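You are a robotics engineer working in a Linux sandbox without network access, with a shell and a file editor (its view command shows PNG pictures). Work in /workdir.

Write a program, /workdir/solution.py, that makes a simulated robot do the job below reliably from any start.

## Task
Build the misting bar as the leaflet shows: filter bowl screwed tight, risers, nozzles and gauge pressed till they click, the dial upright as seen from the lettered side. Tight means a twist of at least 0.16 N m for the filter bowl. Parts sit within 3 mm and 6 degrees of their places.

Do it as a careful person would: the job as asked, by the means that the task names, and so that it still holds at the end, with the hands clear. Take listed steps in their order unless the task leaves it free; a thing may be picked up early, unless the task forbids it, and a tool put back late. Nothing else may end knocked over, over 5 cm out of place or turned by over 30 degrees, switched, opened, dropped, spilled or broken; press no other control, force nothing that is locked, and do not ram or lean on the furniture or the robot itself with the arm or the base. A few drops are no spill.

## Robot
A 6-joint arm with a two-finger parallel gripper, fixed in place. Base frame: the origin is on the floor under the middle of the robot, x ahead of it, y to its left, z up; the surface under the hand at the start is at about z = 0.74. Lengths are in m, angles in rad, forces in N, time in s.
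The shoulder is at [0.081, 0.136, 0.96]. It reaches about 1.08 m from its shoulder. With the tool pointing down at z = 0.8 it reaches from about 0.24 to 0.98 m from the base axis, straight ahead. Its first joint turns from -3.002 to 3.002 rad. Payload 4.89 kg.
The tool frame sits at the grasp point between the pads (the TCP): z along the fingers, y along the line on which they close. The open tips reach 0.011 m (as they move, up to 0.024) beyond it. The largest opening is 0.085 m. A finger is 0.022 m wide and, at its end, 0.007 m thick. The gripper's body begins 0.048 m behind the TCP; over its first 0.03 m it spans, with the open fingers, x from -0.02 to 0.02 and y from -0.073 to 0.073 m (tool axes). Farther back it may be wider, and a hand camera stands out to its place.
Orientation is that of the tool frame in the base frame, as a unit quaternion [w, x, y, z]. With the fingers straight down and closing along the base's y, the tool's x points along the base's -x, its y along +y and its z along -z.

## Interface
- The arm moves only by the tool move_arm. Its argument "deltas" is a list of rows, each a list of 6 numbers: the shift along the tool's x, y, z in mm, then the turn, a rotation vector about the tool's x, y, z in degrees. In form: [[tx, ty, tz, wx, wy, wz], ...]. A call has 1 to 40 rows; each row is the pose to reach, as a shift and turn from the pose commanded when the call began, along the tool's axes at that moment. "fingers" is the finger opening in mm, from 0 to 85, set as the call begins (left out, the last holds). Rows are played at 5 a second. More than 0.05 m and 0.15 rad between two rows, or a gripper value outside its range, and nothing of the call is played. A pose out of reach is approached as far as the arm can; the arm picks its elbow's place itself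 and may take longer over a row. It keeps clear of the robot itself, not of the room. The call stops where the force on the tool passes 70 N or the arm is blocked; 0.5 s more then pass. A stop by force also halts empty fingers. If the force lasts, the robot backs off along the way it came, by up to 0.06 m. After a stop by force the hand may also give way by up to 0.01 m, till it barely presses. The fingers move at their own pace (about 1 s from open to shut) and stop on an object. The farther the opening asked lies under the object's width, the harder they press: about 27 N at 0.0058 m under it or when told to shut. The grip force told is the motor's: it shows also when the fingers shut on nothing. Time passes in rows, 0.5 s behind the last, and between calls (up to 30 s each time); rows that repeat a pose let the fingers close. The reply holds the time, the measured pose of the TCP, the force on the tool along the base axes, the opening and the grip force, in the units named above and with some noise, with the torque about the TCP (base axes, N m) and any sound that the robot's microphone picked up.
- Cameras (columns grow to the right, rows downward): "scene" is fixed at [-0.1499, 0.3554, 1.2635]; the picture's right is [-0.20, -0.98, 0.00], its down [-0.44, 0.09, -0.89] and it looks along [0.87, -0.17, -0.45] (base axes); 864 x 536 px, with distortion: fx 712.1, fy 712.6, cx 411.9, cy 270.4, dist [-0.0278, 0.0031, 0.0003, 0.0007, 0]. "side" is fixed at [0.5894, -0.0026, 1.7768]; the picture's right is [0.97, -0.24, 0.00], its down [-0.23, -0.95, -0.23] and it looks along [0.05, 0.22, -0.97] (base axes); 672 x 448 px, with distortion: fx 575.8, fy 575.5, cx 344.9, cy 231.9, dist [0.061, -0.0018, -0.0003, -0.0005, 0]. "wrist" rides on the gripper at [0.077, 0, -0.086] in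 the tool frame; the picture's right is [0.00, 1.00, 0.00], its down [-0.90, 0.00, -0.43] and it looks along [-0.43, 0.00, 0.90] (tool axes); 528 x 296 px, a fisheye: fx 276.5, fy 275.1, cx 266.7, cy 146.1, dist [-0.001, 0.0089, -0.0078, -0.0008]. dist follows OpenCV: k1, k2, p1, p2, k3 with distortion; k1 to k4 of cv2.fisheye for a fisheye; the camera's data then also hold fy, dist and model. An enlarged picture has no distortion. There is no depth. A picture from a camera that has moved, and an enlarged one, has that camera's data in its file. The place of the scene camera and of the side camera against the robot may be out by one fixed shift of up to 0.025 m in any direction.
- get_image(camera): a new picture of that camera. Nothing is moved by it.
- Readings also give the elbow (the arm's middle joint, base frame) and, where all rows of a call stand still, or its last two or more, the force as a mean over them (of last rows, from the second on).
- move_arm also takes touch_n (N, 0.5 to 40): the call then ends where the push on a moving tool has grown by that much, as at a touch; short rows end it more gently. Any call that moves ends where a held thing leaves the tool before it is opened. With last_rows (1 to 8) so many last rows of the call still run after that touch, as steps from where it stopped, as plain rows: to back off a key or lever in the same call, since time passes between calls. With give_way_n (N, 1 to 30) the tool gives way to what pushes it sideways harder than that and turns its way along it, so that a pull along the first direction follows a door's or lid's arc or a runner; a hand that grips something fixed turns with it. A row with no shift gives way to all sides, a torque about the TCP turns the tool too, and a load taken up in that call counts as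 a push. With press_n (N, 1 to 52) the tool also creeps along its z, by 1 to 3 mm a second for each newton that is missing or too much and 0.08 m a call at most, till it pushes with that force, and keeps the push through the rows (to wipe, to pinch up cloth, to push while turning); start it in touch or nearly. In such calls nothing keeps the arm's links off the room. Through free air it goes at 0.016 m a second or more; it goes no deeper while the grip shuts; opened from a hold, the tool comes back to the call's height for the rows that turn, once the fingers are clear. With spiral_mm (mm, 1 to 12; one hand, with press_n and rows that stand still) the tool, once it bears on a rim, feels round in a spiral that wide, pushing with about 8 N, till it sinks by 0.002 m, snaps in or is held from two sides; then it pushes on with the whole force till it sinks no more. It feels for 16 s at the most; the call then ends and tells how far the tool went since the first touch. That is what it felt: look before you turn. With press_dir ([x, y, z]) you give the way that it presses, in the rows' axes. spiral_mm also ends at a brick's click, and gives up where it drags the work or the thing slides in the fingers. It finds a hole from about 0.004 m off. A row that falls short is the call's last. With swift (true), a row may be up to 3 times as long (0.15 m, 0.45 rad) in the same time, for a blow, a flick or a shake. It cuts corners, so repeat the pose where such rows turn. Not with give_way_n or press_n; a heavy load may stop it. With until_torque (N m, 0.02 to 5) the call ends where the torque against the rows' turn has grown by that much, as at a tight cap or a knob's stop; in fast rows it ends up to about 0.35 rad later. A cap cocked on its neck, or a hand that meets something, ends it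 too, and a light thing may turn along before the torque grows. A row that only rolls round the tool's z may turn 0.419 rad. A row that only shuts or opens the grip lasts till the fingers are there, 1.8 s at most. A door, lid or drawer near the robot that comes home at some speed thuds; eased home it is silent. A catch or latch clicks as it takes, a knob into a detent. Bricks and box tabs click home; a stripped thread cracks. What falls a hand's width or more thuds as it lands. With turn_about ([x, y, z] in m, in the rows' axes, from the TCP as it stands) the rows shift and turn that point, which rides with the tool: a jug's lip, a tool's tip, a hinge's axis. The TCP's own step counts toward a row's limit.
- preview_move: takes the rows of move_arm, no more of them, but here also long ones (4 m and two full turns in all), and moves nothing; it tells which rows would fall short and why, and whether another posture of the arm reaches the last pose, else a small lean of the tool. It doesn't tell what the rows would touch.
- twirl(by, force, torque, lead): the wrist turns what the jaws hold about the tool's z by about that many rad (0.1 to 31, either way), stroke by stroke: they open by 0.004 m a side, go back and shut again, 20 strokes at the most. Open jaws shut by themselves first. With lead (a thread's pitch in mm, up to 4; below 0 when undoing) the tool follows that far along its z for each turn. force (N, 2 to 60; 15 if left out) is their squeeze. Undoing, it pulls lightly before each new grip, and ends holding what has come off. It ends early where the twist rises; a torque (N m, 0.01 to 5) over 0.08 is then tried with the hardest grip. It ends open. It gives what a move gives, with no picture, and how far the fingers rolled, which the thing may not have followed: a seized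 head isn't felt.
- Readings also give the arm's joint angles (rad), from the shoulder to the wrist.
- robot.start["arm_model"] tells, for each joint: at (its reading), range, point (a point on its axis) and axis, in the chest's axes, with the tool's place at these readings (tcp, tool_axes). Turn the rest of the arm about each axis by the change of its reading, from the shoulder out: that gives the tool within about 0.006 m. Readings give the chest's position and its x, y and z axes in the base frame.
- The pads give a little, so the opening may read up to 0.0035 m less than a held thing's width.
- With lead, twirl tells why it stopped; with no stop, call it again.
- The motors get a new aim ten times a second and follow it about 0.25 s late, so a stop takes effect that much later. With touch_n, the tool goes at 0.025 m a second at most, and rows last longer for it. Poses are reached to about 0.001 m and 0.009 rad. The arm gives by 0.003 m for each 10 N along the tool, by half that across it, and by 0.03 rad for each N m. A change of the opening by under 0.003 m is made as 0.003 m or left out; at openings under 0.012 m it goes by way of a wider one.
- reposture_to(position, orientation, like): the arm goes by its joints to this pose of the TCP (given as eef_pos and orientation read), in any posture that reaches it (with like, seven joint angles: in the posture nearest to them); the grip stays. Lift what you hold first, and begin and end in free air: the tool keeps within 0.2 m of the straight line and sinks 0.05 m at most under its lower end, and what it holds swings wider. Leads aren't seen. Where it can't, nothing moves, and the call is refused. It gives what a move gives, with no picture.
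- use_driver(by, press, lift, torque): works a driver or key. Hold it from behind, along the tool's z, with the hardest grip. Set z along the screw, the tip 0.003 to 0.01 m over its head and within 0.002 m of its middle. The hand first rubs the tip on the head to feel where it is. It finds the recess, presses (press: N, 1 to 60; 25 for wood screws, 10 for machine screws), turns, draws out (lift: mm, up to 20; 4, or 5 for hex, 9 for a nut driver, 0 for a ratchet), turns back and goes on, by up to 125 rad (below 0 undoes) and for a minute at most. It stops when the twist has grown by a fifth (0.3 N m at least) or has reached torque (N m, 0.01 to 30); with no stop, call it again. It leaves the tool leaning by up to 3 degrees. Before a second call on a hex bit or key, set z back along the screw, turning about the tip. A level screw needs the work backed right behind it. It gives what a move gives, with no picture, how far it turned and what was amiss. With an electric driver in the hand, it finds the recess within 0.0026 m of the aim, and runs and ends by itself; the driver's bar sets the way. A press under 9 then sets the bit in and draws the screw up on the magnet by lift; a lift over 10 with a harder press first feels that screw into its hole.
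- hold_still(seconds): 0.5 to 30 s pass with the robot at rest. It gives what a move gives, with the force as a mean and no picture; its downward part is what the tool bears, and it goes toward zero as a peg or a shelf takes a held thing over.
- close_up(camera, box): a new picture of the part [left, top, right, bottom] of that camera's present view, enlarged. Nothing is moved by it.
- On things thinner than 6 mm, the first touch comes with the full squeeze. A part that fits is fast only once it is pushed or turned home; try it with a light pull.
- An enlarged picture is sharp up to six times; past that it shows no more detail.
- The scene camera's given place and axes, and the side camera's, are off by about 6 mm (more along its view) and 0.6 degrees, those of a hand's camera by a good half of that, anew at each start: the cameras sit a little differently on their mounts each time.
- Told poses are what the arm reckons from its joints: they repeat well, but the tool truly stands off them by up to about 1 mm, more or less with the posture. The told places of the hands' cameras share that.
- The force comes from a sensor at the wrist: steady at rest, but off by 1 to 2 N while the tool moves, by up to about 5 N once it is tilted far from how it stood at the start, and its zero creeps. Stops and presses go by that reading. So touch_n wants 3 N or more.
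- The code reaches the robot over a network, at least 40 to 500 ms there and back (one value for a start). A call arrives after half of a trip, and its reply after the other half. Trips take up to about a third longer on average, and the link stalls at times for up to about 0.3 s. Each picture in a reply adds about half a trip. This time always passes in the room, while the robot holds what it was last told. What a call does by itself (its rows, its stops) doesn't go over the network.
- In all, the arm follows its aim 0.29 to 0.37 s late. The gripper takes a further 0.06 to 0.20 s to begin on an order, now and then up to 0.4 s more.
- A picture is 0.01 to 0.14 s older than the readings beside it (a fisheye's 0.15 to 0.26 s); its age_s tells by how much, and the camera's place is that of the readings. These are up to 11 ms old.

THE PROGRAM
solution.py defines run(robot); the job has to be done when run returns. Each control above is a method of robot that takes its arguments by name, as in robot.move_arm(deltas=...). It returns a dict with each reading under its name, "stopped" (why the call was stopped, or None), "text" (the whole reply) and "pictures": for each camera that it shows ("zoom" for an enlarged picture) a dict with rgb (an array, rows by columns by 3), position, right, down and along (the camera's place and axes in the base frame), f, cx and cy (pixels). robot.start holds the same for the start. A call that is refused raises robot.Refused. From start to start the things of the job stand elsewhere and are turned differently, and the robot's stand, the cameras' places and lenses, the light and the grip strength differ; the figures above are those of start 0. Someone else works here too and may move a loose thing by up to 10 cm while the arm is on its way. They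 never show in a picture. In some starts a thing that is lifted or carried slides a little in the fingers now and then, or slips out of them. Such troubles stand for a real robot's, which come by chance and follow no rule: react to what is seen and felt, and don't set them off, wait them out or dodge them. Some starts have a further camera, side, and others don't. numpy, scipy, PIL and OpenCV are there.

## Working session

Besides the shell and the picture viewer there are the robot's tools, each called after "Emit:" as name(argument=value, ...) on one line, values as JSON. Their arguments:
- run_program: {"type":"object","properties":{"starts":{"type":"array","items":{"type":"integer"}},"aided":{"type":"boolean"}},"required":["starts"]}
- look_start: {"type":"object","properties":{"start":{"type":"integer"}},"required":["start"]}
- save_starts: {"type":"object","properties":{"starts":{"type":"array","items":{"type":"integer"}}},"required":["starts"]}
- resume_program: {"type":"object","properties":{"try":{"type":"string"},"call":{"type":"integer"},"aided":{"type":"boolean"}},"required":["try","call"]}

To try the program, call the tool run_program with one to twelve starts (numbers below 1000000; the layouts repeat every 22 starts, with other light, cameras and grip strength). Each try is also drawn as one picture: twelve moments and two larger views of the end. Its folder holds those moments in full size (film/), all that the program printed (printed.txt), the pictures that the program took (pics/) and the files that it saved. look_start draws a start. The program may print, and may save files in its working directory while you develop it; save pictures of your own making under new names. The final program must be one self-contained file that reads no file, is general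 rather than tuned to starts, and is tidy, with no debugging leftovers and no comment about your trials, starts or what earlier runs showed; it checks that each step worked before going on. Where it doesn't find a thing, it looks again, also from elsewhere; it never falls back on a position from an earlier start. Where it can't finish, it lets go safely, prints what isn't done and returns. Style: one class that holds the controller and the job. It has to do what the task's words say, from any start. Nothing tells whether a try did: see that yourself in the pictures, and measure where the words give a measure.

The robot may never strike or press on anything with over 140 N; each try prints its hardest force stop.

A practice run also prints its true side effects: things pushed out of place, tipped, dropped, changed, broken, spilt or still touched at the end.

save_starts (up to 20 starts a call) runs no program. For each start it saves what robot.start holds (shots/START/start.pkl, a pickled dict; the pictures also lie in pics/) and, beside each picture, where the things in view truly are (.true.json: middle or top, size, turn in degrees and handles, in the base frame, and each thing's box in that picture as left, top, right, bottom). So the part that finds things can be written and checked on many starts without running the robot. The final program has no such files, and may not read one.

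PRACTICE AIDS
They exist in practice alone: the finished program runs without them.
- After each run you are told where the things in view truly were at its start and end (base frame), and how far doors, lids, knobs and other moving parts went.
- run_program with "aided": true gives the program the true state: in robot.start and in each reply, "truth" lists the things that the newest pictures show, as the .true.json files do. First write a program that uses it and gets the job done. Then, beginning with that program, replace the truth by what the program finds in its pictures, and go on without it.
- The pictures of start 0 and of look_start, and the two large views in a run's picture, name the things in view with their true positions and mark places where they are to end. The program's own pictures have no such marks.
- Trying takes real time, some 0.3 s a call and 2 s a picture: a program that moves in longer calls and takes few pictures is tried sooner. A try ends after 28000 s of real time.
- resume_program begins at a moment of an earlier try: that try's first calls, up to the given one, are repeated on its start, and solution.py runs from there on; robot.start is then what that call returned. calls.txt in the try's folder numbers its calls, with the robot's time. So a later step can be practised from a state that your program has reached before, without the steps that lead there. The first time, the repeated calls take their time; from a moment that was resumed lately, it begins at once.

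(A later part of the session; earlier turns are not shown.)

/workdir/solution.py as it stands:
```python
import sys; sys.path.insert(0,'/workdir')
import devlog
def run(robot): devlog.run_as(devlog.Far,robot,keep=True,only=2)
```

```bash
cd /workdir && for s in 4008 4005 4000 4009; do echo == $s; grep -E "^FAR|PLACED" runs/062_start$s/log.txt; sed -n '/PLACED/,/> insert/p' runs/062_start$s/log.txt | grep -E "plan|study|grip|fingers': 0.0|!|STOP|reach|roll" | cut -c1-190; done
```

```text
== 4008
FAR 1.0647630697732098 0.9735044681709647 -1.4130751617262929
PLACED bowl foot[196.9 130.3  22.7] ax[ 0.34  0.94 -0.  ] sc0.60
   plan merit -0.85 phi 135 tilt 45 open 59 VIA bowl foot[  68.4 -169.    22.3] ax[-0.62 -0.79  0.  ] sc0.00 0.6s
   study bowl foot[197.5 132.7  20.9] ax[ 0.34  0.94 -0.  ] sc0.65 err[ 0.4  1.5 -0.1] 83d
   plan merit -1.81 phi 135 tilt 45 open 59 VIA bowl foot[  68.4 -169.    22.3] ax[-0.62 -0.79  0.  ] sc0.00 0.5s
      #85 t236 n1 {'fingers': 0.0} [199.3 137.   27.6] F [ 2.4 -1.1 -0.2] Tz 0.23 w 43.2  
   grip bowl foot[  68.7 -169.7   47.7] ax[-0.61 -0.79 -0.  ] sc0.65 was err[-0.8 -0.1 -0.4] 87d moved [0. 0. 0.] phi 134.8 err[-0.8 -0.1 -0.4] 87d | still 0.67 best 0.74 err[-1.1  0.3 -2.5]
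      #89 t253 n15 {'touch_n': 3.0} [  67.1 -174.2   29.4] F [-1.9  0.   3.1] Tz 0.09 w 43.2 STOP 15: touch 
   plan merit 0.42 phi 45 tilt 45 open 59  0.1s
   study bowl foot[  65.4 -167.1   22.8] ax[-0.63 -0.78 -0.04] sc0.69 err[-1.5 -1.1 -0.3] 83d
   plan merit 0.51 phi 45 tilt 47 open 59  0.1s
      #98 t270 n1 {'fingers': 0.0} [  32.5 -208.5   27.5] F [ 2.5  0.3 -0.4] Tz 0.18 w 40.5  
== 4005
FAR 1.0723691133709454 0.7509126572216626 -1.3411225721880884
PLACED bowl foot[310.7 -34.2  22.1] ax[-0.03  1.    0.01] sc0.82
   plan merit -1.64 phi 120 tilt 42 open 53 VIA bowl foot[   4.3 -166.3   22.3] ax[-0.49 -0.87  0.  ] sc0.00 0.7s
   study bowl foot[312.9 -34.3  23. ] ax[-0.04  1.    0.  ] sc0.72 err[ 0.1 -0.7  0.6] 86d
   plan merit -1.37 phi 120 tilt 42 open 53 VIA bowl foot[   4.3 -166.3   22.3] ax[-0.49 -0.87  0.  ] sc0.00 0.6s
      #69 t172 n1 {'fingers': 0.0} [303.5 -34.9  39.7] F [-2.6  1.3  1.7] Tz -0.24 w 43.7  
   grip bowl foot[   4.1 -166.    46.4] ax[-0.49 -0.87  0.  ] sc0.72 was err[2.2 3.9 0.9] 86d moved [0. 0. 0.] phi 119.8 err[2.2 3.9 0.9] 86d | still 0.46 best 0.64 err[ 1.  -0.5 -0.5] 86d
      #73 t187 n14 {'touch_n': 3.0} [   4.5 -165.9   42.1] F [ 1.8 -3.1  0.1] Tz -0.2 w 43.7 STOP 14: touch 
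   plan merit 0.17 phi 60 tilt 33 open 53  0.2s
   study bowl foot[   2.3 -170.9   23.4] ax[-0.48 -0.88 -0.03] sc0.65 err[-0.1 -0.3  0.7] 84d
   plan merit 0.17 phi 60 tilt 35 open 53  0.2s
      #82 t203 n1 {'fingers': 0.0} [ -16.3 -210.9   33.1] F [-2.4  0.7  1.1] Tz -0.19 w 40.8  
== 4000
FAR 1.0642243042745172 0.6399233016432839 -1.2720214794009292
PLACED bowl foot[291.8  64.   22.2] ax[-0.27  0.96  0.  ] sc0.78
   plan merit -1.28 phi 120 tilt 41 open 53 VIA bowl foot[   3.4 -165.8   22.3] ax[-0.47 -0.88  0.  ] sc0.00 0.4s
   study bowl foot[291.8  64.   22.2] ax[-0.27  0.96  0.  ] sc0.78 err[-14.4  -3.6  -0.2] 52d
  ! pick it is not where it was
   plan merit -1.12 phi 120 tilt 42 open 59 VIA bowl foot[   3.4 -165.8   22.3] ax[-0.47 -0.88  0.  ] sc0.00 0.2s
   study bowl foot[306.9  66.5  23.3] ax[-0.28  0.96 -0.03] sc0.67 err[ 0.3 -1.3 -0.3] 51d
   plan merit -1.20 phi 120 tilt 40 open 59 VIA bowl foot[   3.4 -165.8   22.3] ax[-0.47 -0.88  0.  ] sc0.00 0.4s
      #83 t205 n1 {'fingers': 0.0} [298.4  64.5  39.8] F [-2.2 -1.6  1.9] Tz -0.08 w 44.8  
   grip bowl foot[   3.1 -165.2   47.1] ax[-0.47 -0.88 -0.  ] sc0.67 was err[ 1.1  1.5 -0.3] 89d moved [0. 0. 0.] phi 119.9 err[ 1.1  1.5 -0.3] 89d | still 0.64 best 0.66 err[ 0.   1.1 -1.9]
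      #87 t220 n14 {'touch_n': 3.0} [   3.2 -165.4   41.2] F [ 0.9  1.6 -1.2] Tz 0.04 w 44.8 STOP 14: touch 
   plan merit 0.47 phi 45 tilt 45 open 59  0.1s
   study bowl foot[   3.9 -169.7   23.3] ax[-0.45 -0.89 -0.03] sc0.65 err[-0.4 -0.4  0.7] 84d
   plan merit 0.50 phi 45 tilt 47 open 59  0.1s
      #96 t237 n1 {'fingers': 0.0} [ -19.3 -216.9   27.5] F [-2.  -1.2  2.3] Tz -0.09 w 40.0  
== 4009
FAR 1.0590802707734923 0.7579034216551428 -0.8653711589178672
PLACED bowl foot[273.8  35.2  21.9] ax[0.99 0.1  0.  ] sc0.83
   plan merit -1.80 phi -105 tilt 33 open 59 VIA bowl foot[-257.6   89.4   22.3] ax[-0.2  -0.98  0.  ] sc0.00 0.4s
   study bowl foot[274.6  35.9  23. ] ax[ 0.99  0.11 -0.04] sc0.78 err[-0.7  1.4 -0.3] 81d
   plan merit -0.77 phi 135 tilt 50 open 59 VIA bowl foot[  32.7 -169.3   22.3] ax[-0.63 -0.78  0.  ] sc0.00 0.6s
   study bowl foot[272.9  34.2  23. ] ax[ 0.99  0.1  -0.04] sc0.67 err[-2.4 -0.4 -0.3] 81d
   plan merit -2.77 phi -105 tilt 32 open 59 VIA bowl foot[-257.6   89.4   22.3] ax[-0.2  -0.98  0.  ] sc0.00 0.4s
   study bowl foot[274.8  36.1  23. ] ax[ 0.99  0.11 -0.04] sc0.77 err[-0.5  1.5 -0.3] 81d
   plan merit -0.79 phi 135 tilt 50 open 53 VIA bowl foot[  32.7 -169.3   22.3] ax[-0.63 -0.78  0.  ] sc0.00 0.7s
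   study bowl foot[272.9  34.3  23. ] ax[ 0.99  0.1  -0.04] sc0.67 err[-2.4 -0.3 -0.3] 81d
   plan merit -2.79 phi -105 tilt 32 open 59 VIA bowl foot[-257.6   89.4   22.3] ax[-0.2  -0.98  0.  ] sc0.00 0.3s
      #83 t223 n1 {'fingers': 0.0} [275.4  25.7  38.3] F [-0.6  0.2  0.4] Tz -0.01 w 43.7  
   grip bowl foot[-257.4   89.    47.1] ax[-0.19 -0.98  0.  ] sc0.67 was err[1.1 1.7 2. ] 82d moved [0. 0. 0.] phi -105.0 err[1.1 1.7 2. ] 82d | still 0.55 best 0.84 err[ 0.9  0.2 -0.5] 83d
      #87 t237 n14 {'touch_n': 3.0} [-252.7   87.    42. ] F [-0.2  0.2 -0.3] Tz -0.02 w 43.7 STOP 14: touch 
   plan merit 0.39 phi 45 tilt 45 open 59  0.1s
   study bowl foot[-259.5   87.5   23. ] ax[-0.21 -0.98 -0.03] sc0.69 err[-1.6 -0.7 -0.3] 85d
   plan merit 0.41 phi 60 tilt 35 open 59  0.1s
      #97 t263 n1 {'fingers': 0.0} [-267.4   35.3   33.5] F [-1.   0.1  0.6] Tz -0.06 w 40.0  
```

```bash
cd /workdir && cp core.py core_v14.py && ./mk.sh final && cat mk.sh && wc -l solution.py && awk 'length>120' solution.py | wc -l && grep -n "DEV\|devlog\|truth\|open(" solution.py | head; diff solution.py solution_060.py
```

```text
600fbfb41c77c859305d83d5a49052e6  solution.py
#!/bin/bash
# mk.sh final | dev
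cd /workdir
if [ "$1" = final ]; then grep -v '# DEV' core.py > solution.py; python3 -m py_compile solution.py && md5sum solution.py
else printf '%s\n' "import sys; sys.path.insert(0,'/workdir')" "import devlog" "def run(robot): devlog.run(robot,keep=True)" > solution.py; fi
1822 solution.py
0
18c18
< JOINT_LOW = np.array([-1.85, -0.3, 0.17, -1.0, 0.42, -2.9])
---
> JOINT_LOW = np.array([-1.85, -0.3, 0.30, -1.0, 0.42, -2.9])
66,67c66
<                    (66, 16, LIGHT | GREY), (66, 0, LIGHT | GREY)],
<                   [(NEUTRAL, 32), (DARK, 9)], [46, 11, 6], 56, False, (-2,)),
---
>                    (66, 16, LIGHT | GREY), (66, 0, LIGHT | GREY)], [(NEUTRAL, 32), (DARK, 9)], [46], 56, False, (-2,)),
1146,1148c1145
<         radius = np.interp(grip, form.h, form.r)
<         excess = np.interp(heights, form.h, form.r) - radius[:, None]
<         usual, collar = grip == form.grips[0], radius > form.girth / 2 + MM
---
>         excess = np.interp(heights, form.h, form.r) - form.girth / 2
1151c1148
<         keep &= usual | (aside == 0) & ((np.abs(axis[:, 0]) > 0.6) | collar & (axis[:, 2] > 0))
---
>         keep &= (grip == form.grips[0]) | (aside == 0) & (np.abs(axis[:, 0]) > 0.6)
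1154c1151
<         firm -= 2 * np.abs(deep - 0.013) + 0.3 * ~usual + 0.7 * collar
---
>         firm -= 2 * np.abs(deep - 0.013) + 0.3 * (grip != form.grips[0])
1157c1154
<         central = usual & (aside == 0) & (deep > 0.009)
---
>         central = (aside == 0) & (deep > 0.009)
1194,1195c1191
<         strain = np.maximum(0.6 - high[:, 2], 0) + 6 * np.maximum(0.3 - low[:, 2], 0)
<         strain += np.maximum(np.abs(low[:, 4] - 1.5) - 0.8, 0)
---
>         strain = np.maximum(0.6 - high[:, 2], 0) + np.maximum(np.abs(low[:, 4] - 1.5) - 0.8, 0)
1232d1227
<         order = np.argsort(-bound - 0.01 * np.sum(R * self.R, axis=(2, 3)).max(axis=1))
1235c1230
<             for rows in np.array_split(order, 16):
---
>             for rows in np.array_split(np.argsort(-bound), 16):
1313d1307
<         least, most = part.shape.girth - 0.0035, 2 * part.shape.radius + 0.001
1315c1309
<         if not least < self.width < most:
---
>         if not -0.0035 < self.width - part.shape.girth < 0.001:
1317c1311
<         if not least < self.width < most:
---
>         if not -0.0035 < self.width - part.shape.girth < 0.001:
1357c1351
<                 merit = plan.merit - 15 * distance if plan else distance - 9 - np.linalg.norm(moved.foot - SHOULDER) / 9
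---
>                 merit = plan.merit - 15 * distance if plan else distance - 9
```

Emit:
run_program(starts=[4012,4013,4014,4015,4016,4017,4018,4019,4020,4021,4022,4023])

```text
start 4012: the program ran to its end; ended at 719 s after 356 calls; force stops 0; side effects: none; picture: runs/063_start4012/film.png
truly, at the start (base frame, m): nozzle strainer middle [0.486, -0.657, 0.752], turned -19.0 degrees; nozzle strainer middle [0.5, -0.345, 0.752], turned 29.0 degrees; nozzle strainer middle [0.573, -0.655, 0.752], turned -120.0 degrees; nozzle strainer middle [0.687, -0.606, 0.752], turned -129.0 degrees; filter cartridge middle [0.618, -0.577, 0.763], turned 37.0 degrees; blue riser middle [0.45, -0.158, 0.799], turned -90.0 degrees; blue mist nozzle middle [0.695, -0.145, 0.751], turned -139.0 degrees; red riser middle [0.45, -0.054, 0.784], turned -90.0 degrees; red mist nozzle middle [0.551, 0.0, 0.751], turned -98.0 degrees; green riser middle [0.45, -0.106, 0.807], turned -90.0 degrees; green mist nozzle middle [0.569, -0.057, 0.751], turned -140.0 degrees; yellow riser middle [0.45, -0.21, 0.792], turned -90.0 degrees; yellow mist nozzle middle [0.36, -0.313, 0.751], turned 50.0 degrees; pressure gauge middle [0.372, -0.168, 0.761], turned -96.0 degrees; filter bowl middle [0.403, -0.564, 0.762], turned -154.0 degrees
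truly, at the end (base frame, m): nozzle strainer middle [0.581, -0.179, 0.874], turned 11.0 degrees; nozzle strainer middle [0.581, -0.233, 0.844], turned 44.0 degrees; nozzle strainer middle [0.58, -0.343, 0.859], turned -106.0 degrees; nozzle strainer middle [0.58, -0.289, 0.889], turned -114.0 degrees; filter cartridge middle [0.58, -0.466, 0.809], turned 35.0 degrees; blue riser middle [0.58, -0.179, 0.828], turned -76.0 degrees; blue mist nozzle middle [0.58, -0.179, 0.881], turned 26.0 degrees; red riser middle [0.58, -0.234, 0.813], turned -105.0 degrees; red mist nozzle middle [0.58, -0.234, 0.851], turned 171.0 degrees; green riser middle [0.58, -0.289, 0.835], turned -89.0 degrees; green mist nozzle middle [0.58, -0.289, 0.896], turned 129.0 degrees; yellow riser middle [0.58, -0.344, 0.82], turned -89.0 degrees; yellow mist nozzle middle [0.58, -0.344, 0.866], turned 171.0 degrees; pressure gauge middle [0.58, -0.402, 0.799], turned -91.0 degrees; filter bowl middle [0.58, -0.466, 0.809], turned 144.0 degrees; misting manifold middle [0.58, -0.331, 0.77], turned -90.0 degrees
The misting bar is built.

start 4013: the program ran to its end; ended at 798 s after 414 calls; force stops 0; side effects: none; picture: runs/063_start4013/film.png
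truly, at the start (base frame, m): nozzle strainer middle [0.312, 0.779, 0.752], turned 94.0 degrees; nozzle strainer middle [0.162, 0.459, 0.752], turned 63.0 degrees; nozzle strainer middle [0.059, 0.6, 0.752], turned -115.0 degrees; nozzle strainer middle [0.525, 0.596, 0.752], turned 6.0 degrees; filter cartridge middle [0.415, 0.592, 0.763], turned 153.0 degrees; blue riser middle [0.158, 0.55, 0.799], turned 0.0 degrees; blue mist nozzle middle [0.112, 0.765, 0.751], turned 142.0 degrees; red riser middle [0.054, 0.55, 0.784], turned 0.0 degrees; red mist nozzle middle [-0.082, 0.699, 0.751], turned 134.0 degrees; green riser middle [0.106, 0.55, 0.807], turned 0.0 degrees; green mist nozzle middle [0.029, 0.701, 0.751], turned -91.0 degrees; yellow riser middle [0.21, 0.55, 0.792], turned 0.0 degrees; yellow mist nozzle middle [0.158, 0.599, 0.751], turned 84.0 degrees; pressure gauge middle [0.464, 0.775, 0.761], turned 173.0 degrees; filter bowl middle [0.57, 0.776, 0.762], turned -138.0 degrees
truly, at the end (base frame, m): nozzle strainer middle [0.179, 0.68, 0.874], turned 93.0 degrees; nozzle strainer middle [0.289, 0.68, 0.889], turned 64.0 degrees; nozzle strainer middle [0.234, 0.681, 0.844], turned -129.0 degrees; nozzle strainer middle [0.343, 0.681, 0.859], turned 22.0 degrees; filter cartridge middle [0.466, 0.681, 0.809], turned 146.0 degrees; blue riser middle [0.179, 0.68, 0.828], turned 0.0 degrees; blue mist nozzle middle [0.179, 0.68, 0.881], turned 21.0 degrees; red riser middle [0.234, 0.68, 0.813], turned -15.0 degrees; red mist nozzle middle [0.234, 0.68, 0.851], turned -92.0 degrees; green riser middle [0.289, 0.68, 0.835], turned -15.0 degrees; green mist nozzle middle [0.289, 0.68, 0.896], turned -143.0 degrees; yellow riser middle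 [0.344, 0.68, 0.82], turned -1.0 degrees; yellow mist nozzle middle [0.344, 0.68, 0.866], turned -100.0 degrees; pressure gauge middle [0.402, 0.68, 0.799], turned 0.0 degrees; filter bowl middle [0.466, 0.68, 0.809], turned -155.0 degrees; misting manifold middle [0.331, 0.68, 0.77], turned 0.0 degrees
bowl: it slipped out of the fingers
The misting bar is built.

start 4014: the program ran to its end; ended at 781 s after 396 calls; force stops 0; side effects: none; picture: runs/063_start4014/film.png
truly, at the start (base frame, m): nozzle strainer middle [0.281, 0.851, 0.752], turned -120.0 degrees; nozzle strainer middle [0.795, 0.741, 0.752], turned 85.0 degrees; nozzle strainer middle [0.639, 0.523, 0.752], turned -83.0 degrees; nozzle strainer middle [0.429, 0.632, 0.752], turned 22.0 degrees; filter cartridge middle [0.703, 0.796, 0.763], turned 90.0 degrees; blue riser middle [0.308, 0.6, 0.799], turned 0.0 degrees; blue mist nozzle middle [0.144, 0.572, 0.751], turned -114.0 degrees; red riser middle [0.204, 0.6, 0.784], turned 0.0 degrees; red mist nozzle middle [0.075, 0.757, 0.751], turned 19.0 degrees; green riser middle [0.256, 0.6, 0.807], turned 0.0 degrees; green mist nozzle middle [0.405, 0.538, 0.751], turned -16.0 degrees; yellow riser middle [0.36, 0.6, 0.792], turned 0.0 degrees; yellow mist nozzle middle [0.33, 0.859, 0.751], turned -92.0 degrees; pressure gauge middle [0.522, 0.851, 0.761], turned 8.0 degrees; filter bowl middle [0.388, 0.838, 0.762], turned -81.0 degrees; pot riser middle [-0.076, 0.585, 0.75], turned 0.0 degrees
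truly, at the end (base frame, m): nozzle strainer middle [0.439, 0.73, 0.889], turned -135.0 degrees; nozzle strainer middle [0.329, 0.73, 0.874], turned 114.0 degrees; nozzle strainer middle [0.494, 0.73, 0.859], turned -68.0 degrees; nozzle strainer middle [0.384, 0.731, 0.844], turned 22.0 degrees; filter cartridge middle [0.616, 0.73, 0.809], turned 90.0 degrees; blue riser middle [0.329, 0.73, 0.828], turned 0.0 degrees; blue mist nozzle middle [0.329, 0.73, 0.881], turned -50.0 degrees; red riser middle [0.384, 0.73, 0.813], turned -15.0 degrees; red mist nozzle middle [0.384, 0.73, 0.851], turned -86.0 degrees; green riser middle [0.439, 0.73, 0.835], turned 0.0 degrees; green mist nozzle middle [0.439, 0.73, 0.896], turned -123.0 degrees; yellow riser middle [0.494, 0.73, 0.82], turned 0.0 degrees; yellow mist nozzle middle [0.494, 0.73, 0.866], turned -110.0 degrees; pressure gauge middle [0.552, 0.73, 0.799], turned 0.0 degrees; filter bowl middle [0.616, 0.73, 0.809], turned -126.0 degrees; misting manifold middle [0.481, 0.73, 0.77], turned 0.0 degrees
The misting bar is built.

start 4015: the program ran to its end; ended at 667 s after 353 calls; force stops 0; side effects: none; picture: runs/063_start4015/film.png
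truly, at the start (base frame, m): nozzle strainer middle [0.366, 0.648, 0.752], turned -18.0 degrees; nozzle strainer middle [0.558, 0.549, 0.752], turned 129.0 degrees; nozzle strainer middle [0.484, 0.81, 0.752], turned -61.0 degrees; nozzle strainer middle [0.621, 0.664, 0.752], turned 97.0 degrees; filter cartridge middle [0.607, 0.613, 0.763], turned 50.0 degrees; blue riser middle [0.208, 0.6, 0.799], turned 0.0 degrees; blue mist nozzle middle [0.194, 0.824, 0.751], turned 79.0 degrees; red riser middle [0.104, 0.6, 0.784], turned 0.0 degrees; red mist nozzle middle [0.262, 0.846, 0.751], turned 6.0 degrees; green riser middle [0.156, 0.6, 0.807], turned 0.0 degrees; green mist nozzle middle [0.2, 0.543, 0.751], turned 167.0 degrees; yellow riser middle [0.26, 0.6, 0.792], turned 0.0 degrees; yellow mist nozzle middle [0.292, 0.499, 0.751], turned 136.0 degrees; pressure gauge middle [0.065, 0.517, 0.761], turned -108.0 degrees; filter bowl middle [0.557, 0.823, 0.762], turned -178.0 degrees
truly, at the end (base frame, m): nozzle strainer middle [0.339, 0.729, 0.889], turned -17.0 degrees; nozzle strainer middle [0.394, 0.729, 0.859], turned 144.0 degrees; nozzle strainer middle [0.229, 0.73, 0.874], turned -46.0 degrees; nozzle strainer middle [0.284, 0.729, 0.844], turned 111.0 degrees; filter cartridge middle [0.516, 0.729, 0.809], turned 65.0 degrees; blue riser middle [0.229, 0.73, 0.828], turned 0.0 degrees; blue mist nozzle middle [0.229, 0.73, 0.881], turned -71.0 degrees; red riser middle [0.284, 0.73, 0.813], turned -15.0 degrees; red mist nozzle middle [0.284, 0.73, 0.851], turned -66.0 degrees; green riser middle [0.339, 0.73, 0.835], turned -15.0 degrees; green mist nozzle middle [0.339, 0.73, 0.896], turned -134.0 degrees; yellow riser middle [0.394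, 0.73, 0.82], turned 0.0 degrees; yellow mist nozzle middle [0.394, 0.73, 0.866], turned -91.0 degrees; pressure gauge middle [0.452, 0.73, 0.799], turned 0.0 degrees; filter bowl middle [0.516, 0.729, 0.809], turned -43.0 degrees; misting manifold middle [0.381, 0.73, 0.77], turned 0.0 degrees
The misting bar is built.

start 4016: the program ran to its end; ended at 836 s after 404 calls; force stops 0; side effects: none; picture: runs/063_start4016/film.png
truly, at the start (base frame, m): nozzle strainer middle [0.257, 0.817, 0.752], turned 30.0 degrees; nozzle strainer middle [0.538, 0.65, 0.752], turned -15.0 degrees; nozzle strainer middle [0.371, 0.823, 0.752], turned 86.0 degrees; nozzle strainer middle [0.565, 0.545, 0.752], turned 69.0 degrees; filter cartridge middle [0.643, 0.582, 0.763], turned -106.0 degrees; blue riser middle [0.258, 0.6, 0.799], turned 0.0 degrees; blue mist nozzle middle [0.178, 0.682, 0.751], turned 0.0 degrees; red riser middle [0.154, 0.6, 0.784], turned 0.0 degrees; red mist nozzle middle [0.217, 0.865, 0.751], turned -77.0 degrees; green riser middle [0.206, 0.6, 0.807], turned 0.0 degrees; green mist nozzle middle [0.375, 0.642, 0.751], turned 96.0 degrees; yellow riser middle [0.31, 0.6, 0.792], turned 0.0 degrees; yellow mist nozzle middle [0.306, 0.84, 0.751], turned 145.0 degrees; pressure gauge middle [0.277, 0.521, 0.761], turned -160.0 degrees; filter bowl middle [0.704, 0.701, 0.762], turned 44.0 degrees; pot riser middle [-0.126, 0.585, 0.75], turned 0.0 degrees
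truly, at the end (base frame, m): nozzle strainer middle [0.279, 0.731, 0.874], turned 30.0 degrees; nozzle strainer middle [0.334, 0.73, 0.844], turned 0.0 degrees; nozzle strainer middle [0.389, 0.731, 0.889], turned 86.0 degrees; nozzle strainer middle [0.445, 0.73, 0.859], turned 83.0 degrees; filter cartridge middle [0.566, 0.73, 0.809], turned -90.0 degrees; blue riser middle [0.279, 0.73, 0.828], turned 0.0 degrees; blue mist nozzle middle [0.279, 0.73, 0.881], turned -113.0 degrees; red riser middle [0.334, 0.73, 0.813], turned -15.0 degrees; red mist nozzle middle [0.334, 0.73, 0.851], turned -107.0 degrees; green riser middle [0.389, 0.73, 0.835], turned -15.0 degrees; green mist nozzle middle [0.389, 0.73, 0.896], turned -176.0 degrees; yellow riser middle [0.444, 0.73, 0.82], turned -1.0 degrees; yellow mist nozzle middle [0.444, 0.73, 0.866], turned -111.0 degrees; pressure gauge middle [0.502, 0.73, 0.799], turned 0.0 degrees; filter bowl middle [0.566, 0.73, 0.809], turned -55.0 degrees; misting manifold middle [0.431, 0.73, 0.77], turned 0.0 degrees
bowl: it is not where it was
blue nozzle: the fingers did not close on it
blue nozzle: it is not where it was
The misting bar is built.

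start 4017: the program ran to its end; ended at 779 s after 372 calls; force stops 0; side effects: none; picture: runs/063_start4017/film.png
truly, at the start (base frame, m): nozzle strainer middle [0.251, -0.381, 0.752], turned -137.0 degrees; nozzle strainer middle [0.457, -0.572, 0.752], turned -69.0 degrees; nozzle strainer middle [0.104, -0.523, 0.752], turned -12.0 degrees; nozzle strainer middle [0.155, -0.926, 0.752], turned -153.0 degrees; filter cartridge middle [0.037, -0.623, 0.763], turned -129.0 degrees; blue riser middle [0.277, -0.501, 0.799], turned -135.0 degrees; blue mist nozzle middle [0.485, -0.507, 0.751], turned 9.0 degrees; red riser middle [0.351, -0.427, 0.784], turned -135.0 degrees; red mist nozzle middle [0.523, -0.578, 0.751], turned -54.0 degrees; green riser middle [0.314, -0.464, 0.807], turned -135.0 degrees; green mist nozzle middle [0.345, -0.806, 0.751], turned 65.0 degrees; yellow riser middle [0.241, -0.537, 0.792], turned -135.0 degrees; yellow mist nozzle middle [0.61, -0.715, 0.751], turned -58.0 degrees; pressure gauge middle [0.375, -0.755, 0.761], turned 55.0 degrees; filter bowl middle [0.071, -0.895, 0.762], turned 96.0 degrees; pumice jug middle [0.458, -0.329, 0.803], turned 135.0 degrees
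truly, at the end (base frame, m): nozzle strainer middle [0.277, -0.684, 0.889], turned -138.0 degrees; nozzle strainer middle [0.355, -0.607, 0.874], turned -84.0 degrees; nozzle strainer middle [0.237, -0.723, 0.859], turned 3.0 degrees; nozzle strainer middle [0.315, -0.646, 0.844], turned -138.0 degrees; filter cartridge middle [0.151, -0.81, 0.809], turned -113.0 degrees; blue riser middle [0.354, -0.607, 0.828], turned -135.0 degrees; blue mist nozzle middle [0.354, -0.607, 0.881], turned 114.0 degrees; red riser middle [0.315, -0.646, 0.813], turned -150.0 degrees; red mist nozzle middle [0.315, -0.646, 0.851], turned 110.0 degrees; green riser middle [0.277, -0.685, 0.835], turned -135.0 degrees; green mist nozzle middle [0.277, -0.685, 0.896], turned -162.0 degrees; yellow riser middle [0.238, -0.724, 0.82], turned -134.0 degrees; yellow mist nozzle middle [0.238, -0.724, 0.867], turned 94.0 degrees; pressure gauge middle [0.197, -0.765, 0.799], turned -135.0 degrees; filter bowl middle [0.151, -0.81, 0.809], turned 97.0 degrees; misting manifold middle [0.247, -0.715, 0.77], turned -135.0 degrees
The misting bar is built.

start 4018: the program ran to its end; ended at 901 s after 443 calls; force stops 0; side effects: none; picture: runs/063_start4018/film.png
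truly, at the start (base frame, m): nozzle strainer middle [0.256, 0.55, 0.752], turned -134.0 degrees; nozzle strainer middle [0.378, 0.861, 0.752], turned -8.0 degrees; nozzle strainer middle [0.55, 0.695, 0.752], turned 165.0 degrees; nozzle strainer middle [0.59, 0.554, 0.752], turned 157.0 degrees; filter cartridge middle [0.389, 0.58, 0.763], turned 117.0 degrees; blue riser middle [0.258, 0.65, 0.799], turned 0.0 degrees; blue mist nozzle middle [0.256, 0.607, 0.751], turned -65.0 degrees; red riser middle [0.154, 0.65, 0.784], turned 0.0 degrees; red mist nozzle middle [0.314, 0.878, 0.751], turned -19.0 degrees; green riser middle [0.206, 0.65, 0.807], turned 0.0 degrees; green mist nozzle middle [0.18, 0.757, 0.751], turned 11.0 degrees; yellow riser middle [0.31, 0.65, 0.792], turned 0.0 degrees; yellow mist nozzle middle [0.154, 0.847, 0.751], turned 14.0 degrees; pressure gauge middle [0.705, 0.573, 0.761], turned -140.0 degrees; filter bowl middle [0.699, 0.66, 0.762], turned 15.0 degrees
truly, at the end (base frame, m): nozzle strainer middle [0.39, 0.78, 0.889], turned -134.0 degrees; nozzle strainer middle [0.279, 0.779, 0.874], turned -7.0 degrees; nozzle strainer middle [0.334, 0.779, 0.844], turned -179.0 degrees; nozzle strainer middle [0.444, 0.78, 0.859], turned -128.0 degrees; filter cartridge middle [0.566, 0.779, 0.809], turned 132.0 degrees; blue riser middle [0.279, 0.78, 0.828], turned 0.0 degrees; blue mist nozzle middle [0.279, 0.78, 0.881], turned 180.0 degrees; red riser middle [0.334, 0.78, 0.813], turned -14.0 degrees; red mist nozzle middle [0.334, 0.78, 0.851], turned -89.0 degrees; green riser middle [0.389, 0.78, 0.835], turned -15.0 degrees; green mist nozzle middle [0.389, 0.779, 0.897], turned -132.0 degrees; yellow riser middle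 [0.444, 0.78, 0.82], turned -1.0 degrees; yellow mist nozzle middle [0.444, 0.779, 0.866], turned -103.0 degrees; pressure gauge middle [0.502, 0.779, 0.799], turned 1.0 degrees; filter bowl middle [0.566, 0.779, 0.809], turned -129.0 degrees; misting manifold middle [0.432, 0.78, 0.77], turned 0.0 degrees
blue nozzle: the fingers did not close on it
blue nozzle: it is not where it was
The misting bar is built.

start 4019: the program ran to its end; ended at 882 s after 410 calls; force stops 0; side effects: none; picture: runs/063_start4019/film.png
truly, at the start (base frame, m): nozzle strainer middle [0.684, 0.551, 0.752], turned -1.0 degrees; nozzle strainer middle [0.452, 0.752, 0.752], turned -84.0 degrees; nozzle strainer middle [0.512, 0.263, 0.752], turned -124.0 degrees; nozzle strainer middle [0.745, 0.353, 0.752], turned 15.0 degrees; filter cartridge middle [0.596, 0.66, 0.763], turned 133.0 degrees; blue riser middle [0.359, 0.56, 0.799], turned -45.0 degrees; blue mist nozzle middle [0.559, 0.432, 0.751], turned -34.0 degrees; red riser middle [0.286, 0.634, 0.784], turned -45.0 degrees; red mist nozzle middle [0.373, 0.703, 0.751], turned -51.0 degrees; green riser middle [0.322, 0.597, 0.807], turned -45.0 degrees; green mist nozzle middle [0.313, 0.709, 0.751], turned 61.0 degrees; yellow riser middle [0.396, 0.523, 0.792], turned -45.0 degrees; yellow mist nozzle middle [0.291, 0.53, 0.751], turned 140.0 degrees; pressure gauge middle [0.704, 0.237, 0.761], turned -159.0 degrees; filter bowl middle [0.853, 0.382, 0.762], turned -171.0 degrees; misting manifold middle [0.574, 0.529, 0.77], turned -45.0 degrees
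truly, at the end (base frame, m): nozzle strainer middle [0.505, 0.599, 0.844], turned 14.0 degrees; nozzle strainer middle [0.467, 0.637, 0.874], turned -84.0 degrees; nozzle strainer middle [0.544, 0.56, 0.889], turned -108.0 degrees; nozzle strainer middle [0.583, 0.521, 0.859], turned 31.0 degrees; filter cartridge middle [0.669, 0.435, 0.809], turned 119.0 degrees; blue riser middle [0.466, 0.637, 0.828], turned -44.0 degrees; blue mist nozzle middle [0.466, 0.637, 0.881], turned -85.0 degrees; red riser middle [0.505, 0.598, 0.813], turned -61.0 degrees; red mist nozzle middle [0.505, 0.598, 0.852], turned -149.0 degrees; green riser middle [0.544, 0.559, 0.835], turned -60.0 degrees; green mist nozzle middle [0.544, 0.559, 0.896], turned -165.0 degrees; yellow riser middle [0.583, 0.521, 0.82], turned -58.0 degrees; yellow mist nozzle middle [0.583, 0.521, 0.866], turned -100.0 degrees; pressure gauge middle [0.624, 0.48, 0.799], turned -43.0 degrees; filter bowl middle [0.669, 0.434, 0.809], turned 157.0 degrees; misting manifold middle [0.574, 0.529, 0.77], turned -45.0 degrees
strainer: it slipped out of the fingers
The misting bar is built.

start 4020: the program ran to its end; ended at 848 s after 407 calls; force stops 0; side effects: none; picture: runs/063_start4020/film.png
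truly, at the start (base frame, m): nozzle strainer middle [0.253, 0.6, 0.752], turned 44.0 degrees; nozzle strainer middle [0.619, 0.7, 0.752], turned -111.0 degrees; nozzle strainer middle [0.39, 0.493, 0.752], turned 78.0 degrees; nozzle strainer middle [0.514, 0.477, 0.752], turned -97.0 degrees; filter cartridge middle [0.603, 0.771, 0.763], turned -135.0 degrees; blue riser middle [0.208, 0.55, 0.799], turned 0.0 degrees; blue mist nozzle middle [0.438, 0.588, 0.751], turned 145.0 degrees; red riser middle [0.104, 0.55, 0.784], turned 0.0 degrees; red mist nozzle middle [0.028, 0.744, 0.751], turned 162.0 degrees; green riser middle [0.156, 0.55, 0.807], turned 0.0 degrees; green mist nozzle middle [0.155, 0.622, 0.751], turned -144.0 degrees; yellow riser middle [0.26, 0.55, 0.792], turned 0.0 degrees; yellow mist nozzle middle [0.248, 0.507, 0.751], turned -57.0 degrees; pressure gauge middle [0.036, 0.661, 0.761], turned 38.0 degrees; filter bowl middle [0.631, 0.616, 0.762], turned 69.0 degrees; misting manifold middle [0.382, 0.68, 0.77], turned 0.0 degrees
truly, at the end (base frame, m): nozzle strainer middle [0.395, 0.681, 0.859], turned 44.0 degrees; nozzle strainer middle [0.23, 0.68, 0.874], turned -77.0 degrees; nozzle strainer middle [0.34, 0.68, 0.889], turned 43.0 degrees; nozzle strainer middle [0.285, 0.68, 0.844], turned -67.0 degrees; filter cartridge middle [0.517, 0.68, 0.809], turned -135.0 degrees; blue riser middle [0.229, 0.68, 0.828], turned 0.0 degrees; blue mist nozzle middle [0.229, 0.68, 0.881], turned -81.0 degrees; red riser middle [0.284, 0.68, 0.813], turned -15.0 degrees; red mist nozzle middle [0.285, 0.68, 0.851], turned -46.0 degrees; green riser middle [0.339, 0.68, 0.835], turned -15.0 degrees; green mist nozzle middle [0.34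, 0.68, 0.896], turned -85.0 degrees; yellow riser middle [0.394, 0.68, 0.82], turned 0.0 degrees; yellow mist nozzle middle [0.394, 0.68, 0.866], turned -95.0 degrees; pressure gauge middle [0.452, 0.681, 0.799], turned 0.0 degrees; filter bowl middle [0.516, 0.681, 0.809], turned -114.0 degrees; misting manifold middle [0.382, 0.68, 0.77], turned 0.0 degrees
The misting bar is built.

start 4021: the program ran to its end; ended at 973 s after 420 calls; force stops 0; side effects: none; picture: runs/063_start4021/film.png
truly, at the start (base frame, m): nozzle strainer middle [0.214, 0.54, 0.752], turned -124.0 degrees; nozzle strainer middle [0.264, 0.862, 0.752], turned 113.0 degrees; nozzle strainer middle [0.655, 0.657, 0.752], turned -5.0 degrees; nozzle strainer middle [0.692, 0.614, 0.752], turned -153.0 degrees; filter cartridge middle [0.651, 0.777, 0.763], turned -47.0 degrees; blue riser middle [0.258, 0.65, 0.799], turned 0.0 degrees; blue mist nozzle middle [0.131, 0.854, 0.751], turned 88.0 degrees; red riser middle [0.154, 0.65, 0.784], turned 0.0 degrees; red mist nozzle middle [0.103, 0.729, 0.751], turned 55.0 degrees; green riser middle [0.206, 0.65, 0.807], turned 0.0 degrees; green mist nozzle middle [0.087, 0.591, 0.751], turned 16.0 degrees; yellow riser middle [0.31, 0.65, 0.792], turned 0.0 degrees; yellow mist nozzle middle [0.347, 0.882, 0.751], turned -170.0 degrees; pressure gauge middle [0.486, 0.621, 0.761], turned -8.0 degrees; filter bowl middle [0.467, 0.876, 0.762], turned -15.0 degrees; pumice jug middle [0.009, 0.656, 0.803], turned -90.0 degrees
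truly, at the end (base frame, m): nozzle strainer middle [0.39, 0.779, 0.889], turned -123.0 degrees; nozzle strainer middle [0.28, 0.78, 0.874], turned 111.0 degrees; nozzle strainer middle [0.444, 0.78, 0.859], turned 9.0 degrees; nozzle strainer middle [0.335, 0.779, 0.844], turned -123.0 degrees; filter cartridge middle [0.567, 0.779, 0.809], turned -47.0 degrees; blue riser middle [0.279, 0.78, 0.828], turned 0.0 degrees; blue mist nozzle middle [0.279, 0.781, 0.882], turned -45.0 degrees; red riser middle [0.334, 0.78, 0.813], turned -15.0 degrees; red mist nozzle middle [0.334, 0.78, 0.851], turned -101.0 degrees; green riser middle [0.389, 0.78, 0.835], turned -15.0 degrees; green mist nozzle middle [0.389, 0.78, 0.896], turned -117.0 degrees; yellow riser middle [0.444, 0.78, 0.82], turned 1.0 degrees; yellow mist nozzle middle [0.445, 0.78, 0.866], turned -80.0 degrees; pressure gauge middle [0.502, 0.78, 0.799], turned 0.0 degrees; filter bowl middle [0.566, 0.779, 0.809], turned -138.0 degrees; misting manifold middle [0.432, 0.78, 0.77], turned 0.0 degrees
gauge: it is not where it was
The misting bar is built.

start 4022: the program ran to its end; ended at 793 s after 390 calls; force stops 0; side effects: none; picture: runs/063_start4022/film.png
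truly, at the start (base frame, m): nozzle strainer middle [0.309, 0.885, 0.752], turned 171.0 degrees; nozzle strainer middle [0.354, 0.71, 0.752], turned -168.0 degrees; nozzle strainer middle [0.591, 0.639, 0.752], turned -13.0 degrees; nozzle strainer middle [0.232, 0.571, 0.752], turned 48.0 degrees; filter cartridge middle [0.62, 0.714, 0.763], turned 102.0 degrees; blue riser middle [0.208, 0.65, 0.799], turned 0.0 degrees; blue mist nozzle middle [0.098, 0.8, 0.751], turned 174.0 degrees; red riser middle [0.104, 0.65, 0.784], turned 0.0 degrees; red mist nozzle middle [0.307, 0.551, 0.751], turned -100.0 degrees; green riser middle [0.156, 0.65, 0.807], turned 0.0 degrees; green mist nozzle middle [0.0, 0.942, 0.751], turned 70.0 degrees; yellow riser middle [0.26, 0.65, 0.792], turned 0.0 degrees; yellow mist nozzle middle [0.161, 0.726, 0.751], turned -82.0 degrees; pressure gauge middle [0.019, 0.791, 0.761], turned -4.0 degrees; filter bowl middle [0.655, 0.8, 0.762], turned -14.0 degrees; misting manifold middle [0.382, 0.78, 0.77], turned 0.0 degrees
truly, at the end (base frame, m): nozzle strainer middle [0.229, 0.78, 0.874], turned 171.0 degrees; nozzle strainer middle [0.284, 0.78, 0.844], turned -167.0 degrees; nozzle strainer middle [0.394, 0.78, 0.859], turned 1.0 degrees; nozzle strainer middle [0.339, 0.78, 0.889], turned 48.0 degrees; filter cartridge middle [0.516, 0.779, 0.809], turned 117.0 degrees; blue riser middle [0.229, 0.78, 0.828], turned 0.0 degrees; blue mist nozzle middle [0.229, 0.78, 0.881], turned -60.0 degrees; red riser middle [0.284, 0.78, 0.813], turned -16.0 degrees; red mist nozzle middle [0.284, 0.78, 0.851], turned -100.0 degrees; green riser middle [0.339, 0.78, 0.835], turned -15.0 degrees; green mist nozzle middle [0.339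, 0.78, 0.896], turned 170.0 degrees; yellow riser middle [0.394, 0.78, 0.82], turned 1.0 degrees; yellow mist nozzle middle [0.394, 0.78, 0.866], turned -112.0 degrees; pressure gauge middle [0.452, 0.78, 0.799], turned 0.0 degrees; filter bowl middle [0.516, 0.78, 0.809], turned -127.0 degrees; misting manifold middle [0.381, 0.78, 0.77], turned 0.0 degrees
The misting bar is built.

start 4023: the program ran to its end; ended at 809 s after 368 calls; force stops 0; side effects: none; picture: runs/063_start4023/film.png
truly, at the start (base frame, m): nozzle strainer middle [0.315, 0.803, 0.752], turned -159.0 degrees; nozzle strainer middle [0.783, 0.564, 0.752], turned 83.0 degrees; nozzle strainer middle [0.475, 0.756, 0.752], turned 12.0 degrees; nozzle strainer middle [0.519, 0.798, 0.752], turned -141.0 degrees; filter cartridge middle [0.548, 0.591, 0.763], turned -172.0 degrees; blue riser middle [0.308, 0.55, 0.799], turned 0.0 degrees; blue mist nozzle middle [0.265, 0.709, 0.751], turned -109.0 degrees; red riser middle [0.204, 0.55, 0.784], turned 0.0 degrees; red mist nozzle middle [0.15, 0.843, 0.751], turned -161.0 degrees; green riser middle [0.256, 0.55, 0.807], turned 0.0 degrees; green mist nozzle middle [0.226, 0.656, 0.751], turned -8.0 degrees; yellow riser middle [0.36, 0.55, 0.792], turned 0.0 degrees; yellow mist nozzle middle [0.232, 0.598, 0.751], turned 102.0 degrees; pressure gauge middle [0.482, 0.466, 0.761], turned -53.0 degrees; filter bowl middle [0.639, 0.776, 0.762], turned -27.0 degrees; pumice jug middle [0.059, 0.556, 0.803], turned -90.0 degrees
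truly, at the end (base frame, m): nozzle strainer middle [0.439, 0.68, 0.889], turned -174.0 degrees; nozzle strainer middle [0.384, 0.681, 0.844], turned 97.0 degrees; nozzle strainer middle [0.329, 0.68, 0.874], turned 11.0 degrees; nozzle strainer middle [0.494, 0.681, 0.859], turned -160.0 degrees; filter cartridge middle [0.616, 0.681, 0.809], turned -172.0 degrees; blue riser middle [0.329, 0.68, 0.828], turned -1.0 degrees; blue mist nozzle middle [0.329, 0.68, 0.881], turned -78.0 degrees; red riser middle [0.384, 0.68, 0.813], turned -15.0 degrees; red mist nozzle middle [0.384, 0.68, 0.852], turned -109.0 degrees; green riser middle [0.439, 0.68, 0.835], turned -1.0 degrees; green mist nozzle middle [0.439, 0.68, 0.896], turned -143.0 degrees; yellow riser middle [0.494, 0.68, 0.82], turned -1.0 degrees; yellow mist nozzle middle [0.494, 0.68, 0.866], turned -93.0 degrees; pressure gauge middle [0.552, 0.68, 0.799], turned 0.0 degrees; filter bowl middle [0.616, 0.68, 0.809], turned -92.0 degrees; misting manifold middle [0.481, 0.68, 0.77], turned 0.0 degrees
The misting bar is built.
```

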